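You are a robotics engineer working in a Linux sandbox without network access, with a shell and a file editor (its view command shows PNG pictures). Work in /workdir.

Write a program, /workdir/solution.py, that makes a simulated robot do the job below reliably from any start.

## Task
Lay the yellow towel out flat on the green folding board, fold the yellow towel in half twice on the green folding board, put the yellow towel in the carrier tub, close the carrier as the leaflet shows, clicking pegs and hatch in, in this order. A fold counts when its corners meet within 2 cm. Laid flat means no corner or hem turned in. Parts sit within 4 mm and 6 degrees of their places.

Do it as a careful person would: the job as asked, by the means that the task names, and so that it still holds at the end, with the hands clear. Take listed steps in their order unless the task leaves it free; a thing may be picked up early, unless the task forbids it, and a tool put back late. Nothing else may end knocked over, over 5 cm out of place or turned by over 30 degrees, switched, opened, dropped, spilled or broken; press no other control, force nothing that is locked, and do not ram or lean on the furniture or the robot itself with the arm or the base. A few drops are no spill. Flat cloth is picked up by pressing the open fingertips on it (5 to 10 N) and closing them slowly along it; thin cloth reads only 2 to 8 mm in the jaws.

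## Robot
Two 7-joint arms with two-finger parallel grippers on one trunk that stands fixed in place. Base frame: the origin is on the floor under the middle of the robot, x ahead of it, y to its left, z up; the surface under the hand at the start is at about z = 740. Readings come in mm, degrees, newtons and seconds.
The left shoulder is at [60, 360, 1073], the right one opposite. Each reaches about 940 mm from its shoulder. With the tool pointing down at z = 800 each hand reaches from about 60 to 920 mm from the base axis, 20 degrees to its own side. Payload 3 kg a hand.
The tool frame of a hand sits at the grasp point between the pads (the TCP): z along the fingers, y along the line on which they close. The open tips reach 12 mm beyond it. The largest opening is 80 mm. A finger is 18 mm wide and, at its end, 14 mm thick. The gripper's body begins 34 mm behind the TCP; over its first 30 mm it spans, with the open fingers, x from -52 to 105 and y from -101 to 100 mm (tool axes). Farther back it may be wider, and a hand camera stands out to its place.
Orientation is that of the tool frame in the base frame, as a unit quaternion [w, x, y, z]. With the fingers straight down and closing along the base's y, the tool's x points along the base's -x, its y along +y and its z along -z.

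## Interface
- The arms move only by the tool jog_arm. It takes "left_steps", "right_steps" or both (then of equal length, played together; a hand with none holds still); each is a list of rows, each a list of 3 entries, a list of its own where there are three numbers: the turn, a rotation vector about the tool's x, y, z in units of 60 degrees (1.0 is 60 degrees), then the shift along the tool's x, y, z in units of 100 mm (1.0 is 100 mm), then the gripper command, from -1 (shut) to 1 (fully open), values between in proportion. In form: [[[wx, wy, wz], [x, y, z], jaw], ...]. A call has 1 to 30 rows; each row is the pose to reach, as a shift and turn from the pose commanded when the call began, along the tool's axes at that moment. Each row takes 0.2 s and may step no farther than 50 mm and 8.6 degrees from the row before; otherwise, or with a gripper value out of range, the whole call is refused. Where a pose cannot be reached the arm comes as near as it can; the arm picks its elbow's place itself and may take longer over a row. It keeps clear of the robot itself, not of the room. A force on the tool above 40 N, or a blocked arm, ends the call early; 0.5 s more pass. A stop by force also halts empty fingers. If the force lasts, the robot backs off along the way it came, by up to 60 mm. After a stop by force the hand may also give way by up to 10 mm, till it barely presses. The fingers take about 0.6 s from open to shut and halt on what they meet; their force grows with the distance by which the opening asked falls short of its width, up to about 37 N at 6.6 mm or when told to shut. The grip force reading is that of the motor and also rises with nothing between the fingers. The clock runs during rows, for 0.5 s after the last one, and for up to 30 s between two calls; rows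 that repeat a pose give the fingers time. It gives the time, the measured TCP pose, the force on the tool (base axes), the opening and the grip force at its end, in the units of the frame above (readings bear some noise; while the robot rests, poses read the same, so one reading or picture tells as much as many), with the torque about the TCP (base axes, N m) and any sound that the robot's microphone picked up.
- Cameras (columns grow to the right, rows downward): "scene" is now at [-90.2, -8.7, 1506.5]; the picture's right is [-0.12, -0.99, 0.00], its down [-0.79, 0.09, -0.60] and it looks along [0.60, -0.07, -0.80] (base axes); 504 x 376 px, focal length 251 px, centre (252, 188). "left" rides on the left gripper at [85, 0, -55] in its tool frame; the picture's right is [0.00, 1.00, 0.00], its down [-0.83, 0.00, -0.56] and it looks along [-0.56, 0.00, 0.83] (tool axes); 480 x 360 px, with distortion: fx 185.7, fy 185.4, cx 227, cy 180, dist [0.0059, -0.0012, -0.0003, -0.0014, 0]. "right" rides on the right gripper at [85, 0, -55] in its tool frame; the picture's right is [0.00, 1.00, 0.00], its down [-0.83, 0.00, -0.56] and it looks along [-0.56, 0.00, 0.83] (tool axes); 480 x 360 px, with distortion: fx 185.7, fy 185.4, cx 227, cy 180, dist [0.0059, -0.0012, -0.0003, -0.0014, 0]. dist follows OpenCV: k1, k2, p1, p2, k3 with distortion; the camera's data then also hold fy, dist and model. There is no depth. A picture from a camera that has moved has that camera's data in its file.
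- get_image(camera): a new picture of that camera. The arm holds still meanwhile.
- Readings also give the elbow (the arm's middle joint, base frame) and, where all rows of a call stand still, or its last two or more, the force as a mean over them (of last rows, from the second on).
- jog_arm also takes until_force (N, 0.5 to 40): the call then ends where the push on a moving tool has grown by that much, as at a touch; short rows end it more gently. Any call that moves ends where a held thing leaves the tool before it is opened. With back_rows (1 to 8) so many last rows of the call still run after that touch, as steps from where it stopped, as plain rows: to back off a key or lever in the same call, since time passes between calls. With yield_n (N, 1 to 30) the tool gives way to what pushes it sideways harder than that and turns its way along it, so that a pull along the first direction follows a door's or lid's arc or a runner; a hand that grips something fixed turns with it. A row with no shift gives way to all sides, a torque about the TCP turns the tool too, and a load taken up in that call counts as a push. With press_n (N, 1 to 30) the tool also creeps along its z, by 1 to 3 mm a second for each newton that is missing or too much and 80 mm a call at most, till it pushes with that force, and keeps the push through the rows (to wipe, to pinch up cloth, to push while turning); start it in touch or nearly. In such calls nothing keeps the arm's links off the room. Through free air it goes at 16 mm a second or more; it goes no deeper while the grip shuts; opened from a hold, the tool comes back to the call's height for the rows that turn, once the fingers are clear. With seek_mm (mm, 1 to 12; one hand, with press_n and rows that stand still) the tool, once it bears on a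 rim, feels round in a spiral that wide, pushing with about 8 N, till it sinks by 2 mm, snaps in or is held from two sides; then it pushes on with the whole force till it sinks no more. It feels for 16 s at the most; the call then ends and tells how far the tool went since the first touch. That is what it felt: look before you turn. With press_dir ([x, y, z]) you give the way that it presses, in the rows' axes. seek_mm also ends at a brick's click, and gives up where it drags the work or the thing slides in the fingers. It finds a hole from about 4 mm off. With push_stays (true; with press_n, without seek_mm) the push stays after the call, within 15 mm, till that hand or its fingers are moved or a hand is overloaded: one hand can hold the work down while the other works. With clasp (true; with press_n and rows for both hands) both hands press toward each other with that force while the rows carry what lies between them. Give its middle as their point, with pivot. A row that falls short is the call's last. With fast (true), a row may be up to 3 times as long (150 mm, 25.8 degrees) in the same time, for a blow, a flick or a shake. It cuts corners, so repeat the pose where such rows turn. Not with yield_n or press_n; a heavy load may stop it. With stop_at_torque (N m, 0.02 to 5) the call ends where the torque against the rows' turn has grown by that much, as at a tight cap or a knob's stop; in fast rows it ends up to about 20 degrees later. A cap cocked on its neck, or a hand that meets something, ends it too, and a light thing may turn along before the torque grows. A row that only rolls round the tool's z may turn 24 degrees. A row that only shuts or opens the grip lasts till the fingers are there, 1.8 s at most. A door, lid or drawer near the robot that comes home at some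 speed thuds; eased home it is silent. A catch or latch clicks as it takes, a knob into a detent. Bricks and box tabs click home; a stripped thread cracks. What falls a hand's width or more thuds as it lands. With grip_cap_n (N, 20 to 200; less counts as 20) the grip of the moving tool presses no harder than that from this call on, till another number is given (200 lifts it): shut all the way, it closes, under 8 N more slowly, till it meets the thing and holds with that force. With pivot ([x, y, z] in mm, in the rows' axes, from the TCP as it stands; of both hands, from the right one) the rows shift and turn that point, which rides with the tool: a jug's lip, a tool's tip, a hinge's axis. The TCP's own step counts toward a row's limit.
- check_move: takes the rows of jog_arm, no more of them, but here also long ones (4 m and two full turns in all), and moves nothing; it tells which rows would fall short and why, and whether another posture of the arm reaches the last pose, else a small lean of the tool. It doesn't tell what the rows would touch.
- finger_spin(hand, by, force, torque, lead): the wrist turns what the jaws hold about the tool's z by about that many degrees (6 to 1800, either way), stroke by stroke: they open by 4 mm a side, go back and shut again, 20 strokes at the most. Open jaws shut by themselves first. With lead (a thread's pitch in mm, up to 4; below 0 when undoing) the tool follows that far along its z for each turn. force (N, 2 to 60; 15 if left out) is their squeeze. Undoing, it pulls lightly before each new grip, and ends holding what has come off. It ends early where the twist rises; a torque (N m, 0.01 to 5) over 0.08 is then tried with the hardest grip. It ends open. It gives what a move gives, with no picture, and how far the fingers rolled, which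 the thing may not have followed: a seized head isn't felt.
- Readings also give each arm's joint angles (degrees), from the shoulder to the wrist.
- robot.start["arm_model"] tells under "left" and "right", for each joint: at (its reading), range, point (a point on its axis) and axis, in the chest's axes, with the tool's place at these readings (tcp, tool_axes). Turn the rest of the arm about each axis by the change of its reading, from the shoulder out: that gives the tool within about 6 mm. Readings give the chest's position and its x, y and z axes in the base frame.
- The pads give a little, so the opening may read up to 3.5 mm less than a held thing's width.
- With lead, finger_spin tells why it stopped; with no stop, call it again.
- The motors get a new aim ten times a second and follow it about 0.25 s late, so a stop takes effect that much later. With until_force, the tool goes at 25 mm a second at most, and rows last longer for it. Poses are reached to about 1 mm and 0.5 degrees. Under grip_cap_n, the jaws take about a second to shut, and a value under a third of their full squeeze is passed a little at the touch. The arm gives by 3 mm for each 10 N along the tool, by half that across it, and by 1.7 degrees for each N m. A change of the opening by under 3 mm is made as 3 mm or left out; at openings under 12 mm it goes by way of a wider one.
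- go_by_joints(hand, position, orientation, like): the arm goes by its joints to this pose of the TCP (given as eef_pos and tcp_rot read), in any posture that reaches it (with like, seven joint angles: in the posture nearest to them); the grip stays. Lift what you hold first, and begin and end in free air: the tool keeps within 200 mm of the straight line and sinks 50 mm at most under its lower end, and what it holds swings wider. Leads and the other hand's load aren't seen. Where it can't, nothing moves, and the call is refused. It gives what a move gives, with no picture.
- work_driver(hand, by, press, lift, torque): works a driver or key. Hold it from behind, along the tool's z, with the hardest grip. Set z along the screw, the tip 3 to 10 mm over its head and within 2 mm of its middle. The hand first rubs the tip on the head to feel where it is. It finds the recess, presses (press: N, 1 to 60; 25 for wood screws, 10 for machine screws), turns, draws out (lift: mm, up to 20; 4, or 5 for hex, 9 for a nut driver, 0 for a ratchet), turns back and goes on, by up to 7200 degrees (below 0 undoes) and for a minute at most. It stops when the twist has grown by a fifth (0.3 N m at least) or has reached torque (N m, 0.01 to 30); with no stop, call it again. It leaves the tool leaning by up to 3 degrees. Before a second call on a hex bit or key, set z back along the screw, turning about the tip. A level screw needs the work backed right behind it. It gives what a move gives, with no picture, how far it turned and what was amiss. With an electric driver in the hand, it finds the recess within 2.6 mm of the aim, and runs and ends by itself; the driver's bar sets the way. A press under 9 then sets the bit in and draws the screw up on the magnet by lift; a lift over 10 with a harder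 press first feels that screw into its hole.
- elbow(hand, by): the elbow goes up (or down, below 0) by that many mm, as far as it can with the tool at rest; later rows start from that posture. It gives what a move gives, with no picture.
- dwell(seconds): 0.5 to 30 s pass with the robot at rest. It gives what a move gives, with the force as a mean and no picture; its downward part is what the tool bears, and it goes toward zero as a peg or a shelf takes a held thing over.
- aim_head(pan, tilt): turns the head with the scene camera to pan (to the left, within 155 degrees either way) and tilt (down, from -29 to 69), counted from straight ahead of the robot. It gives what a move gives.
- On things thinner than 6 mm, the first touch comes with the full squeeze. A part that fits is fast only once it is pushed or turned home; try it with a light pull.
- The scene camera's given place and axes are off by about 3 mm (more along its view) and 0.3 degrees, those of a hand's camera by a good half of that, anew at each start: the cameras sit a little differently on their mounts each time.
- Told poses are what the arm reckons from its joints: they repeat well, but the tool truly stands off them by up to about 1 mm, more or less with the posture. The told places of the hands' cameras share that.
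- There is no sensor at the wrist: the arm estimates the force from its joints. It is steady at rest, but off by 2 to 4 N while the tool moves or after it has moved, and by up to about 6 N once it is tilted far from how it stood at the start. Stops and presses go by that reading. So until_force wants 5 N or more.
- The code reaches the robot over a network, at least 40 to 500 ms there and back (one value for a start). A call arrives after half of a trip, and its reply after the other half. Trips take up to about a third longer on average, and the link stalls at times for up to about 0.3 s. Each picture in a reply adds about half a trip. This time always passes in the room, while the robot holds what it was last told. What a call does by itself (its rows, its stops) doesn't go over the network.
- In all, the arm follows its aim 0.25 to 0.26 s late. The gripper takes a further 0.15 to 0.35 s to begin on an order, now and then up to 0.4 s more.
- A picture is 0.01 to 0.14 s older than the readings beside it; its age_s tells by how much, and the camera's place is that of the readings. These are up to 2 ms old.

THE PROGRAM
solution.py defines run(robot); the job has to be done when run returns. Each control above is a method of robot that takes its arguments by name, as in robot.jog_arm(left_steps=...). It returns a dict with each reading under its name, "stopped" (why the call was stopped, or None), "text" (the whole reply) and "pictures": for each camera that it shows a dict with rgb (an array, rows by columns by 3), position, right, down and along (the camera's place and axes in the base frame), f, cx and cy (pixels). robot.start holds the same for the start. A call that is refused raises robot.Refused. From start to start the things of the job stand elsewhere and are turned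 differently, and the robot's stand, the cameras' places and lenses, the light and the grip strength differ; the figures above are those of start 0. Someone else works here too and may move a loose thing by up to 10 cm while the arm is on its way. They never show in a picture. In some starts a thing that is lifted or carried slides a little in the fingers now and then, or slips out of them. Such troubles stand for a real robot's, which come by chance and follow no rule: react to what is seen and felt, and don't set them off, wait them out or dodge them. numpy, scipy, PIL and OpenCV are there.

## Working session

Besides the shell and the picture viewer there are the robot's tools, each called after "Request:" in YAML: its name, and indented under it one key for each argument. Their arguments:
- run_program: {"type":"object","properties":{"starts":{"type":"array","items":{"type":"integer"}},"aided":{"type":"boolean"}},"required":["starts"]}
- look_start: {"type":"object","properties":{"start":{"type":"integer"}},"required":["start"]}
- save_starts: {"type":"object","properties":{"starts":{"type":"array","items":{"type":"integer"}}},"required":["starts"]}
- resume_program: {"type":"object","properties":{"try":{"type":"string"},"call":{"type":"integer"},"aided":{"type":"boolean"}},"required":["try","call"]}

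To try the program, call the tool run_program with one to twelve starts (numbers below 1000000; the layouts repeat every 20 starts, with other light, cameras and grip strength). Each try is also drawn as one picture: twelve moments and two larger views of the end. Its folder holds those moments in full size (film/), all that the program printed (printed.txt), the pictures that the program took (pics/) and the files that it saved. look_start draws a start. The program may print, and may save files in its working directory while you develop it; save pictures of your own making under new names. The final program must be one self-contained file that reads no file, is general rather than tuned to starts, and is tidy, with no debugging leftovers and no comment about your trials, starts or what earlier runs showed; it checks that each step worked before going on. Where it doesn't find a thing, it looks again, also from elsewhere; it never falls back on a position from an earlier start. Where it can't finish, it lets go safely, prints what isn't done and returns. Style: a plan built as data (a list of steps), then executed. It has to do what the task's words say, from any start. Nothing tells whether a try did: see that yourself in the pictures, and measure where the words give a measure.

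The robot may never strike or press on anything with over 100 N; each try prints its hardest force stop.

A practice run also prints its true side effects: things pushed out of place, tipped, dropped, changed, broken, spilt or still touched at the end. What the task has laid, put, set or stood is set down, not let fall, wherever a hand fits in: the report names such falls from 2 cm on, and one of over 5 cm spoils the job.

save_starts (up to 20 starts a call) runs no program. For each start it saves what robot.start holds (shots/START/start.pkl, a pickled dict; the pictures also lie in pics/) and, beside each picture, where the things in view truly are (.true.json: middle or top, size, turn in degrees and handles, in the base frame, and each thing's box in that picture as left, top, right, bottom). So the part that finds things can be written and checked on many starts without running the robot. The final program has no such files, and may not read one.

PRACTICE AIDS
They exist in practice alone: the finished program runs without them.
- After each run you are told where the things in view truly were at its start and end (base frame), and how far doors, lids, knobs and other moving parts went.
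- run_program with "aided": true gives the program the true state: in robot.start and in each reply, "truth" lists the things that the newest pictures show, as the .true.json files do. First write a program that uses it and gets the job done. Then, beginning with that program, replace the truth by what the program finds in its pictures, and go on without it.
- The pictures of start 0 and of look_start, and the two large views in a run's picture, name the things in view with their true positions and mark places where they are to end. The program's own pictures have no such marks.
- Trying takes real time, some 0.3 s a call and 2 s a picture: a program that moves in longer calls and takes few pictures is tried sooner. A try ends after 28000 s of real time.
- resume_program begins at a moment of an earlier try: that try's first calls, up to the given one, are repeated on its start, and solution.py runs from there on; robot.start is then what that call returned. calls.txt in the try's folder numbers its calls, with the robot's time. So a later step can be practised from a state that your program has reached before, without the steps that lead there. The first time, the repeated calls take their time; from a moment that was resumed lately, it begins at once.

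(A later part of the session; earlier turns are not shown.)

```bash
cd /workdir/dev; cat p6_towel.py
```

```text
# ---------------------------------------------------------------- the towel

LONG, WIDE, LAYER = 356.0, 258.0, 3.7
HEM, STRIPE, STRIPE_PITCH = 11.0, 16.0, 60.0
UPPER_AHEAD, UPPER_LEFT = np.array([0.0, -7.0]), 11.0


def tip(points, direction):
    """The corner of a patch that juts out farthest in a direction."""
    depths = points @ direction
    return points[depths > depths.max() - 4].mean(0) + 2.5 * direction


class Outline:
    """The towel from above. Sides: near, right, far, left; corner i begins side i, counter-clockwise."""

    def __init__(self, picture, base, half, z):
        """base is the frame of the dark thing on which the towel lies, half its half sizes."""
        steps = np.arange(-320.0, 320.0)
        local = lattice(steps, steps, [z - base[2, 3]]).reshape(len(steps), len(steps), 3)
        grid = carry(base, local)
        yellow, red, warmth = (picture.sample(layer, grid) for layer in
                               (picture.colour('yellow'), picture.rgb[..., 0], picture.chroma @ [1, -1]))
        core = cv2.morphologyEx((yellow > 0.62).astype(np.uint8), cv2.MORPH_OPEN, np.ones((4, 4)))
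        if core.sum() < 4000:
            raise Trouble('the towel is not to be seen')
        red = np.nan_to_num(red)
        red *= cv2.blur(core.astype(np.float32), (91, 91)) / (cv2.blur(red * core, (91, 91)) + 1e-3)
        beside = (cv2.dilate(core, np.ones((53, 1))) > 0) & (warmth > 0.09) & (np.abs(yellow - 0.36) > 0.09)
        cloth = (core > 0) | (red > 0.68) & (beside | (np.abs(local[..., :2]) < np.subtract(half, 5)).all(-1))
        cloth = cv2.morphologyEx(cloth.astype(np.uint8), cv2.MORPH_OPEN, np.ones((3, 7)))
        _, labels = cv2.connectedComponents(cv2.morphologyEx(cloth, cv2.MORPH_CLOSE, np.ones((9, 7))))
        mask = (labels == np.bincount(labels[core > 0]).argmax()).astype(np.uint8)
        rim = tuple(max(cv2.findContours(mask, cv2.RETR_EXTERNAL, cv2.CHAIN_APPROX_NONE)[0], key=len)[:, 0, ::-1].T)
        self.eye = picture.position
        self.points, self.yellow, self.rim = grid[mask > 0], core[mask > 0] > 0, grid[rim]
        self.hidden = (cv2.dilate(np.isnan(yellow).astype(np.uint8), np.ones((7, 7)))[rim] > 0).mean()
        shade = cv2.morphologyEx(cv2.blur(red, (5, 5)), cv2.MORPH_BLACKHAT, np.ones((1, 31)))
        shade = np.clip(shade - 0.08, 1e-6, None) * cv2.erode(mask, np.ones((15, 15)))
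        self.ridge = np.tensordot(shade, grid, 2) / max(shade.sum(), 1e-9)
        yaw = heading(base[:, 0])
        yaw += wrap(cv2.minAreaRect(self.rim[:, :2].astype(np.float32))[2] - yaw, 90)
        self.normals = np.array([toward(yaw + 180 + 90 * side) for side in range(4)])
        self.ahead, self.left = self.normals[2:]
        self.diagonals = unit(self.normals + np.roll(self.normals, 1, 0))
        self.corners = np.array([tip(self.points, diagonal) for diagonal in self.diagonals])
        self.blunt = (self.points @ self.diagonals.T > (self.corners * self.diagonals).sum(1) - 20).sum(0) / 400
        self.centre = at_height((self.rim @ self.normals.T).max(0) @ self.normals / 2, z)

    def lengths(self):
        return np.linalg.norm(np.roll(self.corners, -1, 0) - self.corners, axis=1)

    def along(self, side, share):
        return self.corners[side] * (1 - share) + self.corners[(side + 1) % 4] * share

    def raised(self, points, z):
        """Where points truly are if they lie at that height."""
        return self.eye + (points - self.eye) * (z - self.eye[2]) / (self.centre[2] - self.eye[2])

    def flap(self):
        """For a corner that is turned in: where it lies and where it belongs. None if there is none."""
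        corner = self.blunt.argmax()
        neighbour, way = self.corners[3 - corner], self.normals[0 if corner < 2 else 2]
        offsets = self.rim - neighbour
        side = offsets[(np.abs(offsets @ way - 55) < 35) & (np.abs(offsets @ self.left) < 25)]
        slope, _ = np.polyfit(side @ way, side @ self.left, 1)
        proper = neighbour + WIDE * unit(way + slope * self.left)
        distances = np.linalg.norm(self.raised(self.rim, BOARD_TOP + 11) - proper, axis=1)
        if self.blunt[corner] < 1.7 or distances.min() < 22:
            return None
        inward = unit(self.rim[distances < distances.min() + 6].mean(0) - proper)
        return proper + (2 * distances.min() - 14) * inward, proper

    def misplacement(self, side):
        """How the two corners of a side would have to move to make a true rectangle with the opposite side."""
        ends, across = self.corners[[side, side - 3]], self.corners[[side - 1, side - 2]]
        return across + (WIDE, LONG)[side % 2] * np.cross(unit(across[1] - across[0]), Z) - ends

    def hem(self, end):
        """How far ahead the white hem of the upper layer lies at the left (0) or right (1) near corner."""
        inside = (self.corners[end] - self.points) @ self.normals[3 - 2 * end]
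        strip = (inside > 8) & (inside < 30)
        depths = self.points[strip] @ self.ahead
        edges = depths.min() + np.arange(-4, 40, 0.5)
        behind = depths - edges[:, None]
        white = (behind - HEM) % STRIPE_PITCH > STRIPE_PITCH - STRIPE
        return edges[((white != self.yellow[strip]) * ((behind > 0) & (behind < 90))).sum(1).argmax()]

    def lower_corners(self):
        """The near corners of the lower layer, by its yellow margin."""
        return self.raised(np.array([tip(self.points[self.yellow], diagonal) for diagonal in self.diagonals[:2]]),
                           BOARD_TOP + 3.5)

    def upper_corners(self):
        """The near corners of the upper layer, as far out as the cloth reaches beside its hem."""
        corners = []
        for end, out in enumerate((self.left, -self.left)):
            edge = self.hem(end)
            beside = self.points[np.abs(self.points @ self.ahead - edge - 6) < 3]
            corners.append(edge * self.ahead + np.percentile(beside @ out, 99.8) * out + self.centre[2] * Z)
        return self.raised(np.array(corners), BOARD_TOP + 12.5)


def arc(start, end, height, count):
    return [start + (end - start) * (1 - np.cos(angle)) / 2 + height * np.sin(angle) * Z
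            for angle in np.linspace(0, np.pi, count + 1)[1:]]


def lay(start, way, drop, count):
    """Points along which hanging cloth is drawn out as it is lowered."""
    return [start + way * (share + np.sin(share * np.pi / 2)) / 2 - drop * share * Z
            for share in np.linspace(0, 1, count + 1)[1:]]


class Towel:
    """Smoothing, folding and stowing the towel."""

    def __init__(self, hands, eyes):
        self.hands, self.eyes, self.things = hands, eyes, hands.things
        self.place = None

    def look(self, layers, base='board'):
        """The outline from straight above, with nothing of it behind the fingers."""
        z = (BOARD_TOP if base == 'board' else TABLE + 4) + LAYER * layers
        if self.place is None:
            self.place = self.things[base][:3, 3]
        for attempt in range(3):
            height = {1: 290, 2: 220, 4: 200}[layers] + 40 * attempt
            views = []
            for lean in (16, 23, 30):
                rotation = tool(0, lean - CAMERA_LEAN)
                eye = at_height(self.place, z + height) - 1.3 * height * np.tan(np.radians(lean - 14)) * X
                views.append(frame(eye - rotation @ CAMERA_AT, rotation))
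            hand, number, angles = self.hands.choose(HANDS, [[view] for view in views], OPEN, np.arange(3) / 3)
            self.hands.travel(hand, views[number], angles, OPEN)
            picture = self.eyes.take(hand)
            self.eyes.find(picture, base)
            shape = Outline(picture, self.things[base], SHAPES[base][0][1][:2], z)
            self.place = shape.centre
            log('SHAPE', shape.corners[:, :2].round().astype(int), 'len', shape.lengths().round().astype(int), 'blunt', shape.blunt, 'hid', shape.hidden * 100, 'area', len(shape.points) / 1000)
            self.eyes.robot.towel()
            if shape.hidden < 0.02:
                return shape
        raise Trouble('the towel cannot be seen whole')

    def postures(self, hands, points, closing, opening, **options):
        """Choose the hand and how it faces for work along some points, with the jaws closing that way (or any)."""
        yaws = range(-135, 181, 45) if closing is None else heading(closing) + np.array([-90, 90])
        choices = lattice(yaws, (0, -12, 12))
        turns = [tool(yaw, lean) for yaw, lean in choices]
        courses = [[frame(point, rotation) for point in [points[0] + 45 * Z, *points]] for rotation in turns]
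        hand, number, angles = self.hands.choose(hands, courses, opening, np.abs(choices[:, 1]) / 8)
        self.hands.travel(hand, courses[number][0], angles, opening, **options)
        return hand, turns[number]

    def press(self, poses, force):
        """Put the open fingertips on the cloth."""
        if self.hands.through({hand: [shifted(pose, 4 * Z)] for hand, pose in poses.items()}, step=14):
            raise Trouble('something is in the way above the towel')
        self.hands.follow({hand: [(self.hands.pose(hand), self.hands.grip[hand])] * 6 for hand in poses}, press_n=force)

    def gather(self, paths, force):
        """Shut the jaws along the cloth; a stop on the way only means that the cloth gave."""
        for _ in range(5):
            if not self.hands.follow(paths, press_n=force):
                return
            widest = max(self.hands.opening(hand) for hand in paths)
            for hand, path in paths.items():
                path = [row for row in path if row[1] < widest - 1] or path[-3:]
                paths[hand] = [(shifted(pose, (self.hands.pose(hand) - path[0][0])[2, 3] * Z), opening)
                               for pose, opening in path]

    def pinch(self, poses, force):
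        self.press(poses, force)
        openings = [*np.arange(self.hands.grip[next(iter(poses))] - 3.5, 0, -3.5), 0, 0, 0, 0]
        self.gather({hand: [(self.hands.pose(hand), opening) for opening in openings] for hand in poses}, force)

    def check_hold(self, hands, least):
        if any(self.hands.opening(hand) < least for hand in hands):
            raise Trouble('the towel is not in the jaws')

    def sweep(self, ways):
        """Carry cloth through points, one row for each."""
        stopped = self.hands.follow({hand: [(frame(point, rotation), 0) for point in points]
                                     for hand, (points, rotation) in ways.items()})
        if stopped:
            raise Trouble(f'with the towel, the hand was {stopped}')

    def let_go(self, hands, openings, away=0.0):
        self.hands.jaws(hands, *openings)
        self.hands.through({hand: [shifted(self.hands.pose(hand), away + rise * Z) for rise in (30, 70)]
                            for hand in hands}, step=15)

    def drag(self, ways, opening, layers):
        """Slide the top layer under the fingertips; each way is a start, a shift and how the jaws lie."""
        poses, shifts = {}, {}
        for hands, (start, shift, closing) in ways.items():
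            start = at_height(start, BOARD_TOP + layers * LAYER + TIP)
            hand, rotation = self.postures(hands, [start, start + shift], closing, opening, alone=len(ways) == 1)
            poses[hand], shifts[hand] = frame(start, rotation), shift
        self.press(poses, 6)
        self.hands.through({hand: [shifted(self.hands.pose(hand), shifts[hand])] for hand in poses}, step=5, press_n=6)
        self.hands.through({hand: [shifted(self.hands.pose(hand), 45 * Z)] for hand in poses}, step=15)

    def pull(self, shape, side, shift):
        """Drag a side by its middle; the first part of the way only takes up slack."""
        out = shape.normals[side]
        log('PULL', side, shift)
        self.drag({HANDS: (shape.along(side, 0.5) - 14 * out, shift + 5 * out, np.cross(Z, out))}, OPEN, 1)

    def turn_out(self, point, proper):
        """Pinch a corner that is turned in and lay it in its place."""
        out = unit(proper - point)
        start = at_height(point + 16 * out, BOARD_TOP + 2 * LAYER + TIP)
        way = proper - point - 37 * out
        log('FLAP', point, proper)
        hand, rotation = self.postures(HANDS, [start, start + way + 10 * Z], out, 34)
        self.pinch({hand: frame(start, rotation)}, 6)
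        start = self.hands.pose(hand)[:3, 3]
        if self.hands.opening(hand) > 1.2:
            rises = ((0, 25), (0.5, 55), (1, 10))
            self.hands.through({hand: [frame(start + share * way + rise * Z, rotation) for share, rise in rises]}, step=15)
        self.let_go([hand], [40] * 4, 10 * out)

    def smooth(self, shape, short):
        """Draw out the rucks across a side that falls short of its length, toward the end that they are nearer."""
        side = short.argmax()
        end = max((side - 1) % 4, (side + 1) % 4, key=lambda end: (shape.ridge - shape.centre) @ shape.normals[end])
        if short[side - 2] > 18:
            return self.pull(shape, end, min(shape.misplacement(end), key=np.linalg.norm))
        end = max((side - 1) % 4, (side + 1) % 4, key=lambda end: self.lag(shape, side, end))
        corner = end if end == (side + 1) % 4 else side
        log('CORNER', corner, end, short[side])
        self.drag({HANDS: (shape.corners[corner] - 36 * shape.diagonals[corner],
                           short[side] * shape.normals[end], None)}, 8, 1)

    def lag(self, shape, side, end):
        """How far the corner between a side and an end lags behind the rest of that end."""
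        corner = end if end == (side + 1) % 4 else side
        return np.percentile(shape.rim @ shape.normals[end], 96) - shape.corners[corner] @ shape.normals[end]

    def lay_flat(self):
        for _ in range(10):
            shape = self.look(1)
            flap, short = shape.flap(), np.array([LONG, WIDE, LONG, WIDE]) - shape.lengths()
            local = carry(np.linalg.inv(self.things['board']), shape.corners)[:, :2]
            room = np.array(SHAPES['board'][0][1][:2])
            inward = np.clip(-room - local.min(0), 0, None) - np.clip(local.max(0) - room, 0, None)
            if flap:
                self.turn_out(*flap)
            elif short.max() > 9:
                self.smooth(shape, short)
            elif np.abs(inward).max() > 10:
                shift = self.things['board'][:3, :2] @ inward
                self.pull(shape, (shape.normals @ shift).argmax(), shift)
            else:
                return shape
        raise Trouble('the towel does not come to lie flat')

    def end_poses(self, edge, inward, rotation, layers, wide, most):
        """The closing of a grasp over an edge: the inner finger pins the stack, the outer one shoves from the board."""
        thick, side = layers * LAYER + 0.2, np.sign(rotation[:, 1] @ inward)
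        inner = at_height(edge + (wide - 9) * inward, BOARD_TOP + thick)
        rows = []
        for opening in [*np.arange(wide, 0, -3.5), 0, 0, 0]:
            gap = max(opening, 16 + 2 * layers)
            rolled = turn(np.cross(inward, Z), min(most, np.degrees(np.arcsin(thick / (gap + 14))))) @ rotation
            rows.append((frame(inner - rolled @ [0, side * gap / 2, TIP], rolled), opening))
        return rows

    def take_edge(self, hands, edge, inward, layers, wide, most, ends):
        """Grasp all layers at an edge; ends gives, for a way of facing, the poses that the hand has to reach next."""
        leans = (0, -8, 8)
        turns = [tool(heading(inward) + side, lean) for lean in leans for side in (-90, 90)]
        options = [self.end_poses(edge, inward, rotation, layers, wide, most) for rotation in turns]
        courses = [[shifted(rows[0][0], 50 * Z), *(shifted(rows[at][0], 4 * Z) for at in (0, -1)), *ends(rotation)]
                   for rows, rotation in zip(options, turns)]
        hand, number, angles = self.hands.choose(hands, courses, 40, np.repeat(np.abs(leans), 2) / 5)
        rows = options[number]
        self.hands.travel(hand, courses[number][0], angles, wide)
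        self.press({hand: rows[0][0]}, 7)
        sunk = (self.hands.pose(hand) - rows[0][0])[2, 3] * Z
        self.gather({hand: [(shifted(pose, sunk), opening) for pose, opening in rows[1:]]}, 7)
        self.check_hold([hand], 2.7 * layers)
        return hand, turns[number]

    def fold_once(self, shape):
        """Lift the towel by its long middle line with both hands, and lay the two hanging halves down together.

        The upper half is taken a little short, so that the corners of the lower half stay in sight.
        """
        board, ahead, left = self.things['board'], shape.ahead, shape.left
        points = {LEFT: shape.along(3, 0.5) - 28 * left, RIGHT: shape.along(1, 0.5) + 28 * left}
        points = {hand: at_height(point - 7 * ahead, BOARD_TOP + LAYER + TIP) for hand, point in points.items()}
        move = at_height(carry(board, [50, 24, 0]) - shape.centre, 0)
        turns = {hand: self.postures([hand], [point, point + move + 6 * Z], ahead, 44, alone=False)[1]
                 for hand, point in points.items()}
        self.pinch({hand: frame(point, turns[hand]) for hand, point in points.items()}, 7)
        self.check_hold(HANDS, 3)
        ways = {}
        for hand, point in points.items():
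            start = self.hands.pose(hand)[:3, 3]
            top = at_height(point + move - 138 * ahead + 1.5 * SIDE[hand] * left, BOARD_TOP + TIP + 142)
            touched = top + 35 * ahead - 29 * Z
            ways[hand] = ([*np.linspace(start, start + 142 * Z, 8)[1:], *np.linspace(start + 142 * Z, top, 7)[1:],
                           *np.linspace(top, touched, 5)[1:], *lay(touched, 110 * ahead, 103, 14)], turns[hand])
        self.sweep(ways)
        self.check_hold(HANDS, 3)
        self.let_go(HANDS, (12, 24, 36, 36, 36))
        self.place = carry(board, [-14, 16, 0])

    def even_up(self):
        """Slide the corners of the upper layer onto those of the lower one.

        The upper layer will be the inner one of the next fold and come out too long; half of that is shared out now.
        """
        shape = self.look(2)
        lower = shape.lower_corners()
        for _ in range(5):
            upper = shape.upper_corners()
            across = UPPER_LEFT - (upper[0] - lower[0]) @ shape.left
            aheads = UPPER_AHEAD - (upper - lower) @ shape.ahead
            log('LAYERS lower', lower[:, :2], 'upper', upper[:, :2], 'across', across, 'aheads', aheads)
            if abs(across) < 3 and np.abs(aheads).max() < 3:
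                return shape, lower
            shifts = [across * shape.left + ahead * shape.ahead for ahead in aheads]
            self.drag({(hand,): (corner + 30 * shape.ahead - 26 * SIDE[hand] * shape.left, 1.3 * shift, shape.ahead)
                       for hand, corner, shift in zip(HANDS, upper, shifts)}, 16, 2)
            shape = self.look(2)
        raise Trouble('the corners of the first fold do not meet')

    def end_room(self, shape, lower):
        """How clear the hand stays of the other things when it takes the right end."""
        rows = self.end_poses(lower[1] + 55 * shape.ahead, shape.left, tool(heading(shape.ahead)), 2, 60, 13)
        return clearance(posed(hand_balls(40), [pose for pose, _ in rows]), self.hands.obstacles(['board'])[1:]).min()

    def fold_twice(self, shape, lower):
        """Take both layers at the right end and lay them on the left end."""
        inward = unit(lower[0] - lower[1])
        edge = lower[1] + 55 * unit(shape.corners[2] - lower[1])
        goal = at_height(lower[0] + 55 * np.cross(inward, Z) - 51 * inward, BOARD_TOP + 36)
        hand, rotation = self.take_edge(HANDS, edge, inward, 2, 60, 13, lambda rotation: [frame(goal, rotation)])
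        start = self.hands.pose(hand)[:3, 3]
        points = arc(start, goal, 115, 24)
        self.hands.move(hand, frame(points[1], rotation), step=10)
        self.sweep({hand: (points[2:], rotation)})
        self.check_hold([hand], 5)
        self.let_go([hand], (20, 35, 45, 45, 45))
        self.place = shape.centre + LONG / 4 * inward

    def stow(self, shape, inset=60):
        """Take all four layers at the open edge, and draw the hanging towel out on the floor of the tub."""
        tub, inward = self.things['tub'], -shape.normals[0]
        along = unit(shape.corners[1] - shape.corners[0])
        edge = shape.corners[0] + inset * along
        quarter = turn(Z, heading(tub[:, 0]) + 90 - heading(inward))
        top = carry(tub, [inset - shape.lengths()[0] / 2, 55, 106])
        hand, rotation = self.take_edge(HANDS, edge, inward, 4, 62, 20, lambda rotation: [
            frame(top + 80 * Z, quarter @ rotation), frame(carry(tub, [0, 0, 60]), quarter @ rotation)])
        start = self.hands.pose(hand)[:3, 3]
        self.hands.move(hand, *(frame(start + way * inward + rise * Z, rotation)
                                for way, rise in ((10, 30), (50, 90), (70, 150))), step=15)
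        self.check_hold([hand], 10)
        self.hands.move(hand, frame(at_height(top, start[2] + 150), quarter @ rotation), step=25)
        self.hands.move(hand, frame(top, quarter @ rotation), step=15)
        self.sweep({hand: (lay(top, -78 * tub[:3, 1], 62, 10), quarter @ rotation)})
        self.check_hold([hand], 10)
        self.let_go([hand], (25, 35, 45, 50, 50), -15 * tub[:3, 1])
        self.place = tub[:3, 3]

    def stow_by_fold(self, shape, share=0.5):
        """Take all four layers at the last fold, and draw the hanging towel out on the floor of the tub."""
        tub, inward = self.things['tub'], shape.left
        edge = shape.along(1, share)
        quarter = turn(Z, heading(tub[:, 0]) + 180 - heading(inward))
        aside = (0.5 - share) * 128
        top, end = carry(tub, [[-100, -aside, 190], [55, -aside, 42]])
        hand, rotation = self.take_edge(HANDS, edge, inward, 4, 62, 20, lambda rotation: [
            frame(top + 50 * Z, quarter @ rotation), frame(end + 25 * Z, quarter @ rotation)])
        start = self.hands.pose(hand)[:3, 3]
        self.hands.move(hand, *(frame(start + way * inward + rise * Z, rotation)
                                for way, rise in ((10, 35), (45, 100), (90, 165), (100, 215))), step=15)
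        self.check_hold([hand], 10)
        self.hands.move(hand, frame(at_height(top, start[2] + 215), quarter @ rotation), step=20, hold=3)
        self.hands.move(hand, frame(top, quarter @ rotation), step=12)
        self.eyes.take(OTHER[hand])
        touched = top + 45 * tub[:3, 0] - 36 * Z
        self.sweep({hand: ([*np.linspace(top, touched, 6)[1:], *lay(touched, at_height(end - touched, 0), (touched - end)[2], 14)], quarter @ rotation)})
        self.check_hold([hand], 10)
        self.let_go([hand], (25, 35, 45, 50, 50), 10 * tub[:3, 0])
        self.place = tub[:3, 3]
```

```bash
cd /workdir/dev; cat p7_parts.py; cat devtail.py; cat d2.py
```

```text
# ---------------------------------------------------------------- handling the rigid parts

Grip = collections.namedtuple('Grip', 'pose width opening fits price')
Reach = collections.namedtuple('Reach', 'cost pose angles')
Move = collections.namedtuple('Move', 'cost hand grip take put goal')
NOWHERE = Reach(np.inf, None, None)

# Each part's place: the thing it goes into, its pose there, and how deep it sinks in.
HOMES = {
    'cover': ('tub', frame([0, 0, SEAT]), 9.0),
    'peg near': ('cover', frame([-146, 0, 17]), 18.0),
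    'peg far': ('cover', frame([146, 0, 17]), 18.0),
    'hatch': ('cover', frame([-80, 0, PLATE + 11]), 8.5),
    'bottle': ('cover', frame([85, 0, PLATE + 32]), 11.0),
}
CLICKING = ('peg', 'hatch')


def grips(kind):
    """The ways to hold a part, as the tool in the part's frame; those for tight spots have a price."""
    if kind == 'cover':
        return [Grip(frame([0, 0, 102], tool(yaw, lean)), 14, 40, True, 0)
                for yaw in (-90, 90) for lean in (0, -15, 15, -30, 30)]
    leans = {'peg': (6, 12, 20, 60, 75, 90, 105, 120, 135), 'hatch': (0, 15, 30),
             'bottle': (0, 20, 40, 55, 65, 75, 90, 105, 120)}[kind]
    width, ways = 2 * RADII[kind], []
    for lean in sorted({sign * lean for lean in leans for sign in (-1, 1)}):
        cosine, sine = abs(np.cos(np.radians(lean))), abs(np.sin(np.radians(lean)))
        end_on = abs(lean) <= 30
        along = 15 if kind == 'bottle' else (TIP * cosine + 9 * sine - 5.5) * end_on
        rise = max(TIP * sine + 9 * cosine + 1.5 - RADII[kind], 0) * (kind != 'hatch')
        shifts = (0, -15, -34) if kind == 'bottle' and abs(lean) > 50 else (0,)
        for shift, more in itertools.product(shifts, (0,) if end_on else (0, 3, 6.5)):
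            if rise + more < 7:
                pose = frame([-np.sign(lean) * (rise + more), 0, along + shift], tool(0, lean))
                ways += [Grip(pose, width, width + slack, kind != 'peg' or end_on, more / 6 - shift / 100 + price)
                         for slack, price in ((20, 0), (9, 0.5))]
    for side in (-90, 90):
        if kind == 'bottle':
            ways.append(Grip(frame([17, 0, -5.5], turn(X, side) @ tool(0, -90)), 75, OPEN, False, 3))
        if kind == 'peg':
            for skew, middle, width, price in ((0, -9, 35, 0.3), (20, -8, 35, 1), (-20, -8, 35, 1), (70, 0, 23, 1), (-70, 0, 23, 1)):
                ways += [Grip(frame([rise, 0, middle], turn(X, side + skew) @ tool(0, -90)), width, width + slack, False,
                              price + more) for rise in (3.5, 6) for slack, more in ((18, 0), (9, 0.5))]
    return ways


def outline_balls(kind):
    """A thing as points all over its boxes."""
    return np.vstack([lattice(*(np.linspace(a, b, int((b - a) / 40) + 2) for a, b in zip(low, high)), [0])
                      for low, high in SHAPES[kind]])


def hover(pose):
    """Where the hand waits and looks before it takes something."""
    return shifted(pose, 65 * Z) if pose[2, 2] < -0.85 else shifted(backed(pose, 42), 28 * Z)


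class Parts:
    """Taking, re-gripping and fitting the cover, the pegs, the hatch and the bottle."""

    def __init__(self, hands, eyes):
        self.hands, self.eyes, self.things = hands, eyes, hands.things
        self.held = None

    def home(self, name):
        base, pose, _ = HOMES[name]
        return self.things[base] @ pose

    def rests(self, name):
        """Free places where a part can be set down to be gripped anew."""
        kind, board, cover = kind_of(name), self.things['board'], self.things['cover']
        if kind == 'cover':
            places = [board @ level(0, y, 16, yaw) for y in (40, -20) for yaw in range(0, 360, 45)]
        elif kind == 'hatch':
            places = [board @ frame([x, y, 16 + 19.5]) for x, y in ((0, 40), (0, -60))]
        else:
            places = [board @ lying(0, 20, 16 + RADII[kind], yaw) for yaw in range(0, 360, 30)]
        if kind == 'peg':
            places += [cover @ lying(x, side * 79, PLATE + 10, -90 * side) for x in (-37.5, 37.5, 100) for side in (-1, 1)]
        return self.vacant(name, places, ('board', 'cover'))

    def vacant(self, name, places, floors):
        room = clearance(posed(outline_balls(kind_of(name)), places), self.hands.obstacles([name, *floors])[1:])
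        return [place for place, free in zip(places, room) if free > 15]

    def reaches(self, name, places, ways):
        """The best way to each grip at each place, by hand, place and grip."""
        hands, best = self.hands, collections.defaultdict(lambda: NOWHERE)
        groups = collections.defaultdict(list)
        spins = np.array([level(0, 0, 0, spin) for spin in ([0] if name == 'cover' else range(0, 360, 9))])
        for (where, place), (how, grip) in itertools.product(enumerate(places), enumerate(ways)):
            poses = place @ spins[::1 if abs(place[2, 2]) < 0.7 else 2] @ grip.pose
            usable = (np.abs(poses[:, 2, 1]) < (0.32 if where == 0 else 0.17)) & (poses[:, 2, 2] < 0.02)
            groups[grip.opening] += [(where, how, pose) for pose in poses[usable]]
        for opening, group in filter(lambda item: item[1], groups.items()):
            free = clearance(posed(hand_balls(opening, 2), [pose for _, _, pose in group]), hands.obstacles([name]))
            group = [entry for entry, room in zip(group, free) if room > 0.5]
            for hand in HANDS if group else ():
                courses = np.array([[hover(pose), pose] for _, _, pose in group])
                costs, angles = hands.rate(hand, courses, opening, [name])
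                costs += 0.3 * (1 + courses[:, 1, 2, 2]) + 2 * np.abs(courses[:, 1, 2, 1])
                for (where, how, pose), cost, posture in zip(group, costs, angles):
                    if cost < best[hand, where, how].cost:
                        best[hand, where, how] = Reach(cost, pose, posture)
        return best

    def moves(self, name, places):
        """A function that gives the best move of a part between two of the places, by their numbers."""
        ways = grips(kind_of(name))
        takes = self.reaches(name, places[:1], ways)
        costs = [min(takes[hand, 0, how].cost for hand in HANDS) + grip.price for how, grip in enumerate(ways)]
        ways = [grip for how, grip in enumerate(ways) if not grip.price or how in np.argsort(costs)[:8]]
        best = self.reaches(name, places, ways)

        def move(start, end, home=False):
            options = [Move(best[hand, start, how].cost + best[hand, end, how].cost + grip.price, hand, grip,
                            best[hand, start, how], best[hand, end, how], None if home else places[end])
                       for hand in HANDS for how, grip in enumerate(ways) if grip.fits or not home]
            return min(options, key=lambda option: option.cost)
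        return move

    def plan(self, name):
        """The next move of a part: straight home if one grip serves both ends, else to a rest on the way."""
        places = [self.things[name], self.home(name), *self.rests(name)]
        move = self.moves(name, places)
        direct = move(0, 1, True)
        chains = [(direct.cost, direct)]
        chains += [(move(0, rest).cost + move(rest, 1, True).cost + 1.5, move(0, rest)) for rest in range(2, len(places))]
        cost, first = min(chains, key=lambda chain: chain[0])
        log('PLAN', name, 'direct', direct.cost, 'best', cost, first.hand, first.goal[:3, 3] if first.goal is not None else 'home', *([] if not np.isfinite(cost) else ['take z', (first.take.pose[:3, 2] * 10).round().astype(int), first.take.cost, 'put z', (first.put.pose[:3, 2] * 10).round().astype(int), first.put.cost, 'w', first.grip.width, first.grip.opening]))
        if not np.isfinite(cost):
            raise Trouble(f'there is no way to take the {name} to its place')
        return first

    def put_aside(self, name, away):
        """Lift a thing and set it down a little farther that way."""
        places = self.vacant(name, [shifted(self.things[name], far * away + aside * np.cross(Z, away))
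                                    for far, aside in lattice((45, 70), (0, -30, 30))], ())
        move = self.moves(name, [self.things[name], *places])
        best = min((move(0, end + 1) for end in range(len(places))), key=lambda option: option.cost, default=NOWHERE)
        if not np.isfinite(best.cost):
            raise Trouble(f'there is no room to put the {name} aside')
        self.take(name, best)
        self.set_down(best.put, best.goal)

    def check_hold(self):
        name, hand, grip = self.held
        if not grip.width - 5 < self.hands.opening(hand) < grip.width + 3:
            raise Trouble(f'the {name} is not in the jaws as it should be')

    def take(self, name, move):
        hands, hand, before = self.hands, move.hand, self.things[name]
        hands.travel(hand, hover(move.take.pose), move.take.angles, OPEN)
        picture = self.eyes.take(hand)
        if not self.eyes.find(picture, name):
            raise Trouble(f'the {name} is no longer where it was')
        goal = self.things[name] @ np.linalg.inv(before) @ move.take.pose
        sight = unit(before[:3, 3] - picture.position)
        if sight[2] > -0.4:
            across = unit(np.cross(sight, Z))
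            goal = shifted(move.take.pose, across * (across @ (self.things[name] - before)[:3, 3]))
        log('CORR', name, goal[:3, 3] - move.take.pose[:3, 3], angle_between(goal, move.take.pose), LASTSCORE[0] * 100)
        if span(goal[:3, 3], move.take.pose[:3, 3]) > 14 or angle_between(goal, move.take.pose) > 14:
            raise Trouble(f'the {name} has moved')
        hands.move(hand, hover(goal), hold=2, opening=move.grip.opening)
        hands.move(hand, blend(hover(goal), goal, 0.6), step=15)
        hands.move(hand, goal, step=5, until_force=10)
        hands.jaws([hand], 0)
        self.held = name, hand, move.grip
        self.check_hold()
        balls = outline_balls(kind_of(name))
        hands.load[hand] = posed(balls, [np.linalg.inv(move.grip.pose)])[0]
        del self.things[name]
        hands.move(hand, shifted(goal, 12 * Z), shifted(goal, 45 * Z), step=8)
        self.check_hold()

    def carry_to(self, reach, height):
        """Bring what is held to that height above a tool pose."""
        hand, above = self.held[1], shifted(reach.pose, height * Z)
        self.hands.travel(hand, above, self.hands.arms[hand].refine(above[None], reach.angles[None])[0][0])
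        self.check_hold()

    def let_go(self):
        name, hand, grip = self.held
        hands, pose = self.hands, self.hands.pose(hand)
        hands.jaws([hand], grip.width + 4, grip.opening)
        self.held, hands.load[hand] = None, np.empty((0, 4))
        hands.move(hand, blend(pose, hover(pose), 0.4), hover(pose), step=12)

    def set_down(self, reach, place):
        name, hand, _ = self.held
        self.carry_to(reach, 40)
        self.hands.move(hand, shifted(reach.pose, 12 * Z), step=15)
        self.hands.through({hand: [shifted(reach.pose, -0.5 * Z)]}, step=2.5, until_force=7)
        self.things[name] = place
        self.let_go()

    def lack(self, hand, goal):
        """How far the hand still is above a pose."""
        return self.hands.pose(hand)[2, 3] - goal[2, 3]

    def push(self, hand, force, rows=8, **options):
        down = (-Z @ self.hands.pose(hand)[:3, :3]).tolist()
        self.hands.jaws([hand], *[0] * rows, press_n=force, press_dir=down, **options)

    def sink(self, reach):
        """Lower what is held into its place, feeling for the way if it lands on the rim."""
        name, hand, _ = self.held
        hands, depth = self.hands, HOMES[name][2]
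        lead = 17 * (name == 'bottle')
        self.carry_to(reach, depth + lead + 22)
        hands.move(hand, shifted(reach.pose, (depth + lead + 8) * Z), step=10)
        hands.through({hand: [shifted(reach.pose, -2 * Z)]}, step=2, until_force=7)
        log('LACK', self.lack(hand, reach.pose))
        if self.lack(hand, reach.pose) > depth - 3.5:
            self.push(hand, 12, 2, seek_mm=7)
            log('LACK seek', self.lack(hand, reach.pose))
        if self.lack(hand, reach.pose) > depth - 3.5:
            raise Trouble(f'the {name} does not go in')
        for force in (10, 14, 18) * (kind_of(name) in CLICKING):
            if not hands.clicked:
                self.push(hand, force)
                log('LACK push', force, self.lack(hand, reach.pose))
        self.things[name] = self.home(name)
        self.let_go()

    def press_home(self, name, hand):
        """Push on a part's top with the shut fingertips till it clicks."""
        hands, rotation = self.hands, self.hands.pose(hand)[:3, :3]
        pose = backed(frame(carry(self.home(name), PROFILES[kind_of(name)][-1][0] * Z), rotation), TIP)
        hands.move(hand, shifted(pose, 30 * Z), opening=0, hold=4)
        hands.through({hand: [shifted(pose, 2 * Z)]}, step=4, until_force=7)
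        for force in (12, 20, 30):
            if not hands.clicked:
                self.push(hand, force)
                log('PRESS', force, self.lack(hand, pose))
        hands.move(hand, shifted(pose, 45 * Z), step=12)

    def fit(self, name):
        base = HOMES[name][0]
        for _ in range(4):
            self.eyes.look(name)
            move = self.plan(name)
            if move.goal is None:
                self.eyes.look(base, [move.hand])
                move = self.plan(name)
            self.take(name, move)
            if move.goal is None:
                self.hands.clicked = False
                self.sink(move.put)
                if kind_of(name) in CLICKING and not self.hands.clicked:
                    self.press_home(name, move.hand)
                log('CHECK', name, (self.eyes.look(name) - self.home(name))[:3, 3], LASTSCORE[0] * 100, self.hands.clicked)
                return
            self.set_down(move.put, move.goal)
        raise Trouble(f'the {name} never came to lie so that it could be fitted')


# ================================================================ development only
import pickle, time, traceback, builtins
def log(*a):
    with open('log.txt', 'a') as f:
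        f.write(' '.join(np.array2string(x, precision=1, suppress_small=True, max_line_width=300, separator=',').replace(' ', '').replace('\n', '') if isinstance(x, np.ndarray) else f'{x:.1f}' if isinstance(x, float) else str(x) for x in a) + '\n')
class Spy:
    def __init__(s, robot):
        s.r, s.start, s.Refused, s.n, s.last, s.truth = robot, robot.start, robot.Refused, 0, robot.start, robot.start.get('truth')
    def __getattr__(s, name):
        def call(**kw):
            s.n += 1
            try:
                r = getattr(s.r, name)(**kw)
            except s.Refused as e:
                log(f'#{s.n}', name, 'REFUSED', str(e)[:200]); raise
            if name == 'get_image':
                if 'truth' in r: s.truth = r['truth']
                p = dict(r['pictures'][kw['camera']]); p['rgb'] = cv2.imencode('.png', p['rgb'])[1]
                pickle.dump(dict(cam=kw['camera'], pic=p, truth=r.get('truth'), reading={k: v for k, v in s.last.items() if k not in ('pictures', 'truth', 'text')}), open(f'shot{s.n:03d}.pkl', 'wb'))
                log(f'#{s.n} picture', kw['camera'])
            elif 'time' in r:
                s.last = r
                hs = [kw['hand']] if 'hand' in kw else [h for h in HANDS if h + '_steps' in kw]
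                extra = {k: v for k, v in kw.items() if k not in ('left_steps', 'right_steps', 'hand', 'position', 'orientation', 'like')}
                for h in hs:
                    log(f'#{s.n} t{r["time"]:.0f}', name[:3], h[0], np.array(r[h + '_eef_pos']), 'F', np.array(r[h + '_contact_force']).round().astype(int), 'op', r[h + '_opening'], 'g', round(r[h + '_gripper_force']), 'J', np.round(r[h + '_joint angles']).astype(int), ('like %s' % np.round(kw['like']).astype(int).tolist()) if 'like' in kw and np.abs(np.array(kw['like']) - r[h + '_joint angles']).max() > 8 else '', extra or '')
                for l in r['text'].split('\n'):
                    if not l.startswith(('left_', 'right_', 'chest', 'head', 'time', 'left joints', 'right joints', 'truth', 'stops so far')): log('    |', l[:260])
            return r
        return call
    def true(s, name):
        t = [x for x in s.truth or [] if x['name'] == name]
        t = [x for x in t if 'centre' in x] or [dict(x, centre=x['top']) for x in t]
        return t or [x for x in s.start.get('truth') or [] if x['name'] == name and 'centre' in x]
    def towel(s):
        t = [x for x in s.truth or [] if x['name'] == 'yellow towel' and 'own_corners' in x]
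        if t:
            C = np.array(t[0]['own_corners']); d = lambda i, j: round(float(np.linalg.norm((C[i] - C[j])[:2])), 1)
            g = max(d(i, j) for i in range(4) for j in range(4)); I = lambda v: v.round().astype(int)
            if g < 80: log('   TRUE4 BL', I(C[1]), 'TL', I(C[2] - C[1]), 'TR', I(C[3] - C[1]), 'BR', I(C[0] - C[1]), 'GAP', g)
            elif d(1, 2) < 80: log('   TRUE2 B', I(C[[1, 0], :2]), 'T-B', I((C[[2, 3]] - C[[1, 0]])[:, :2]))
            else: log('   TRUE1', I(C[[2, 3, 0, 1], :2]))
MODEL = {'left': {'at': [4.62, 5.75, 3.71, 122.81, -0.43, 51.37, 8.68], 'range': [[-164.0, 164.0], [-99.0, 99.0], [-164.0, 164.0], [6.0, 174.0], [-164.0, 164.0], [-33.0, 179.0], [-209.0, 119.0]], 'point': [[60.0, 360.0, 0.0], [60.0, 360.0, 0.0], [91.6, 357.4, 314.4], [172.8, 345.5, 306.2], [520.6, 293.5, 131.4], [520.6, 293.5, 131.4], [607.8, 280.3, 24.5]], 'axis': [[0.0, 0.0, -1.0], [0.0806, 0.9967, 0.0], [-0.0999, 0.0081, -0.995], [0.1447, 0.9895, -0.0065], [-0.7732, 0.1172, 0.6232], [0.1494, 0.9888, -0.0006], [-0.0013, 0.0008, 1.0]], 'slides': [False, False, False, False, False, False, False], 'tcp': [607.9, 280.2, -75.5], 'tool_axes': [[-1.0, -0.0015, -0.0013], [-0.0015, 1.0, -0.0008], [0.0013, -0.0008, -1.0]]}, 'right': {'at': [15.6, 4.52, 5.15, 116.25, -0.47, 59.26, 20.98], 'range': [[-164.0, 164.0], [-99.0, 99.0], [-164.0, 164.0], [6.0, 174.0], [-164.0, 164.0], [-33.0, 179.0], [-209.0, 119.0]], 'point': [[60.0, -360.0, 0.0], [60.0, -360.0, 0.0], [84.0, -353.3, 315.0], [160.9, -324.1, 308.6], [508.6, -191.5, 183.1], [508.6, -191.5, 183.1], [590.8, -160.0, 76.1]], 'axis': [[0.0, 0.0, 1.0], [-0.2689, 0.9632, 0.0], [0.0758, 0.0212, 0.9969], [-0.3541, 0.9352, 0.0071], [0.8025, 0.3077, -0.5113], [-0.358, 0.9337, 0.0], [-0.0001, -0.0001, -1.0]], 'slides':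 [False, False, False, False, False, False, False], 'tcp': [590.8, -160.0, -23.9], 'tool_axes': [[-1.0, 0.0, 0.0001], [0.0, 1.0, -0.0001], [-0.0001, -0.0001, -1.0]]}}
def resumed(robot):
    """Hands etc. for a resumed try; things from the truth."""
    robot = Spy(robot)
    r = robot.dwell(seconds=0.5); robot.start = dict(r, arm_model=MODEL)
    H = Hands(robot); E = Eyes(robot, H)
    for h in HANDS: H.grip[h] = min(80, max(0, round(H.opening(h))))
    return robot, H, E, Towel(H, E), Parts(H, E)
NAMES = {'cover': 'carrier cover', 'tub': 'carrier tub', 'peg': 'cover peg', 'hatch': 'feeding hatch', 'bottle': 'drinking bottle'}
def report(robot, H, *names):
    for n in names:
        log('   TRUE', n, *[np.round(t['centre']).astype(int) for t in robot.true(NAMES[kind_of(n)])])
def run(robot):
    robot = Spy(robot)
    H = Hands(robot); E = Eyes(robot, H); T = Towel(H, E); P = Parts(H, E)
    try:
        E.survey(['board', 'tub', 'cover'], ['leaflet', 'peg-block', 'bottle-block', 'hatch', 'bottle', 'peg near', 'peg far'])
        s = T.lay_flat()
        log('== FOLD1'); T.fold_once(s)
        s, lower = T.even_up()
        for _ in range(3):
            E.look('cover'); log('ROOM', T.end_room(s, lower))
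            if T.end_room(s, lower) > 8: break
            P.put_aside('cover', -s.left)
        log('== FOLD2'); T.fold_twice(s, lower)
        E.look('tub')
        s = T.look(4)
        log('== STOW', robot.n); T.stow_by_fold(s)
        s = T.look(4, 'tub')
    except Exception:
        log(traceback.format_exc()[-200:])
        H.jaws(HANDS, 80); H.through({h: [shifted(H.pose(h), 80 * Z)] for h in HANDS})
    try:
        for name in HOMES:
            log('== FIT', name, robot.n)
            P.fit(name)
            report(robot, H, name)
    except Exception:
        log(traceback.format_exc()[-200:])
```

```bash
cd /workdir/dev; cat lg.sh; cat sv.py; cat t15.py; cat t16.py; sed -n 1,30p t10.py; ls ../runs; ls ../runs/017_start0 | head -30
```

```text
#!/bin/bash
# lg.sh RUN [pattern]: the non-motion lines of the logs
for d in /workdir/runs/$1*; do echo "== $(basename $d)"; grep -v -e '^#' $d/log.txt | grep -v -e "${2:-^THING}" | cut -c1-${3:-220}; done
#!/usr/bin/env python3
"""sv.py cols scale run:shot ... -> v/a.png; hand pictures flipped"""
import sys, glob; sys.path.insert(0,'/workdir/dev')
import cv2, numpy as np, ds, vt
ims=[]
for a in sys.argv[3:]:
    r,ns=a.split(':')
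    d=glob.glob(f'/workdir/runs/{r}')[0]; fs=sorted(glob.glob(d+'/shot*.pkl'))
    for n in ns.split(','):
        f=fs[int(n[1:])] if n[0]=='i' else f'{d}/shot{int(n):03d}.pkl'
        s=ds.shot(f); im=s['pic']['rgb']
        if s['cam']!='scene': im=im[::-1,::-1]
        im=cv2.resize(np.ascontiguousarray(im),None,fx=float(sys.argv[2]),fy=float(sys.argv[2]),interpolation=cv2.INTER_CUBIC)
        cv2.putText(im,f[-7:-4],(4,16),0,0.55,(255,0,0),2); ims.append(im)
vt.save('a',ims,int(sys.argv[1]))
import ds, k, numpy as np, glob, sys
from k import *
np.set_printoptions(precision=0,suppress=True,linewidth=200)
def shots(run):
    white={};mount={h:[] for h in HANDS}; out=[]
    for f in sorted(glob.glob(glob.glob('/workdir/runs/'+run)[0]+'/shot*.pkl')):
        d=ds.shot(f); c=d['cam']; p=Picture(d['pic'],white.get(c),*(ds.hand_pose(d) if c in HANDS else ())); white[c]=p.white
        if c in HANDS:
            m=p.place_by_pads() if p.opening>79 else None
            if m is not None: mount[c].append(m)
            p.mask_hand()
            if mount[c]: p.position+=p.hand[:3,:3]@(np.median(mount[c],0)-CAMERA_AT)
        out.append((int(f[-7:-4]),p,d))
    return out
def tr(d,name,key='centre'):
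    return ([x for x in d['truth'] or [] if x['name']==name and key in x] or [None])[0]
if __name__=='__main__':
  for run in ('014_start0','014_start1','014_start2'):
    S=shots(run); b=[tr(d,'green folding board') for _,_,d in S]; b=[x for x in b if x][0]; B=level(*b['centre'][:2],740,b['yaw']+90)
    for n,p,d in S[3:24]:
        t=tr(d,'yellow towel','own_corners')
        if not t: continue
        C=np.array(t['own_corners'])[[2,3,0,1]]; two=span(C[0],C[3])<60
        if span(C[0],C[1])<80: continue
        o=Outline(p,B,(150,205),756+3.7*(1+two))
        if o.hidden>0.025: continue
        f=o.flap()
        if two: print(run,n,'lower',(o.lower_corners()-C[[3,2]])[:,:2].ravel(),'upper',(o.upper_corners()-C[[0,1]])[:,:2].ravel())
        else: print(run[4:],n,(o.corners-C)[:,:2].ravel(),(o.blunt*10).round(),f and (f[0]-C[0])[:2],len(o.points)//100,(o.ridge-o.centre)[:2])
import sys; sys.path.insert(0,'/workdir/dev')
import vt, numpy as np, cv2, k
from t15 import shots, tr
def view(p,d,z,w,h,res,c=None):
    t=tr(d,'yellow towel','own_corners'); C=np.array(t['own_corners'],float)
    c=t['centre'] if c is None else c
    u=np.arange(-w,w,res); v=np.arange(-h,h,res)
    g=np.dstack([c[0]-v[:,None]+0*u,c[1]-u+0*v[:,None],np.full((len(v),len(u)),z)])
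    px=p.project(g).astype(np.float32); im=cv2.remap(p.rgb.clip(0,255).astype(np.uint8),px[...,0],px[...,1],cv2.INTER_CUBIC)
    for q,col in zip(p.on_level(p.project(C),z),((255,0,0),(0,0,255),(0,255,255),(255,0,255))):
        cv2.circle(im,(int((c[1]-q[1]+w)/res),int((c[0]-q[0]+h)/res)),3,col,-1)
    return im
if __name__=='__main__':
    ims=[]
    for a in sys.argv[2:]:
        r,ns=a.split(':'); S=shots(r)
        for n in ns.split(','):
            _,p,d=S[int(n[1:])] if n[0]=='i' else [s for s in S if s[0]==int(n)][0]
            t=tr(d,'yellow towel','own_corners'); C=np.array(t['own_corners']); big=k.span(C[0],C[1])>80
            ims.append(view(p,d,C[:,2].mean(),200 if big else 125,150 if k.span(C[1],C[2])>80 else 90 if big else 125,0.5 if big else 0.6))
    vt.save('a',ims,int(sys.argv[1]))
import pickle,json,time,sys
from k import *; from t7 import tpose
class R: pass
def world(n):
    r=R(); r.start=pickle.load(open(f'/workdir/shots/{n}/start.pkl','rb')); H=Hands(r); E=Eyes(r,H); T={}
    for c in ('scene','left','right'):
        t=json.load(open(f'/workdir/shots/{n}/pics/000_{c}.true.json')); t=t['things'] if isinstance(t,dict) else t
        for x in t:
            if 'centre' in x and all(span(x['centre'],y['centre'])>5 for y in T.get(x['name'],[])): T.setdefault(x['name'],[]).append(x)
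    for k,nm in (('tub','carrier tub'),('cover','carrier cover'),('board','green folding board'),('peg-block','peg block'),('bottle-block','bottle block')):
        if nm in T: t=T[nm][0]; H.things[k]=level(*t['centre'][:2],TABLE,wrap(t['yaw']+90*('block' not in k),360 if k=='cover' else 180))
    p=Picture(r.start['pictures']['scene'])
    if 'leaflet' in T: t=T['leaflet'][0]; H.things['leaflet']=level(*t['centre'][:2],TABLE,t['yaw']+90)@frame([-90,0,0],turn(Y,28-90))
    else:
        from ds import dataset
        for m,D in dataset():
            if m%20==n: H.things['leaflet']=find_leaflet(Picture(D['scene']['pic']))
    for k in ('peg-block','bottle-block'):
        if k not in H.things: E.find(p,k)
    H.things['hatch']=tpose('hatch',T['feeding hatch'][0]); H.things['bottle']=tpose('bottle',T['drinking bottle'][0])
    H.things['peg near'],H.things['peg far']=[tpose('peg',t) for t in T['cover peg']]
    return H,E,Parts(H,E)
if __name__=='__main__':
  import k; k.log=lambda *a:None
  for n in range(20):
    H,E,P=world(n); t=time.time(); print(n,'L' if 'leaflet' in H.things else '-',end=' ')
    for name in HOMES:
        for leg in range(4):
            try: m=P.plan(name)
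            except Trouble: print(name[:1]+name[4:5],'FAIL',end=' '); break
002_start0
003_start0
004_start0
004_start1
004_start2
005_start1
005_start10
005_start16
005_start19
005_start4
005_start6
006_start1
006_start10
006_start4
006_start6
007_start1
007_start10
007_start11
007_start19
007_start4
007_start6
008_start10
009_start15
010_start10
011_start21
011_start28
012_start21
012_start28
013_start107
013_start132
013_start153
013_start175
013_start198
013_start219
013_start23
013_start44
013_start65
013_start86
014_start0
014_start1
014_start2
014_start3
015_start0
015_start1
015_start2
015_start3
015_start4
015_start5
016_start0
016_start1
016_start2
016_start3
016_start4
016_start5
017_start0
017_start1
017_start2
017_start3
018_start0
018_start1
018_start3
019_start0
020_start7
021_start7
022_start2
023_start2
024_start0
024_start11
024_start2
024_start8
calls.txt
film
film.png
log.txt
pics
printed.txt
shot003.pkl
shot005.pkl
shot008.pkl
shot010.pkl
shot023.pkl
shot032.pkl
shot043.pkl
shot055.pkl
shot077.pkl
shot093.pkl
shot108.pkl
shot110.pkl
solution.py
```

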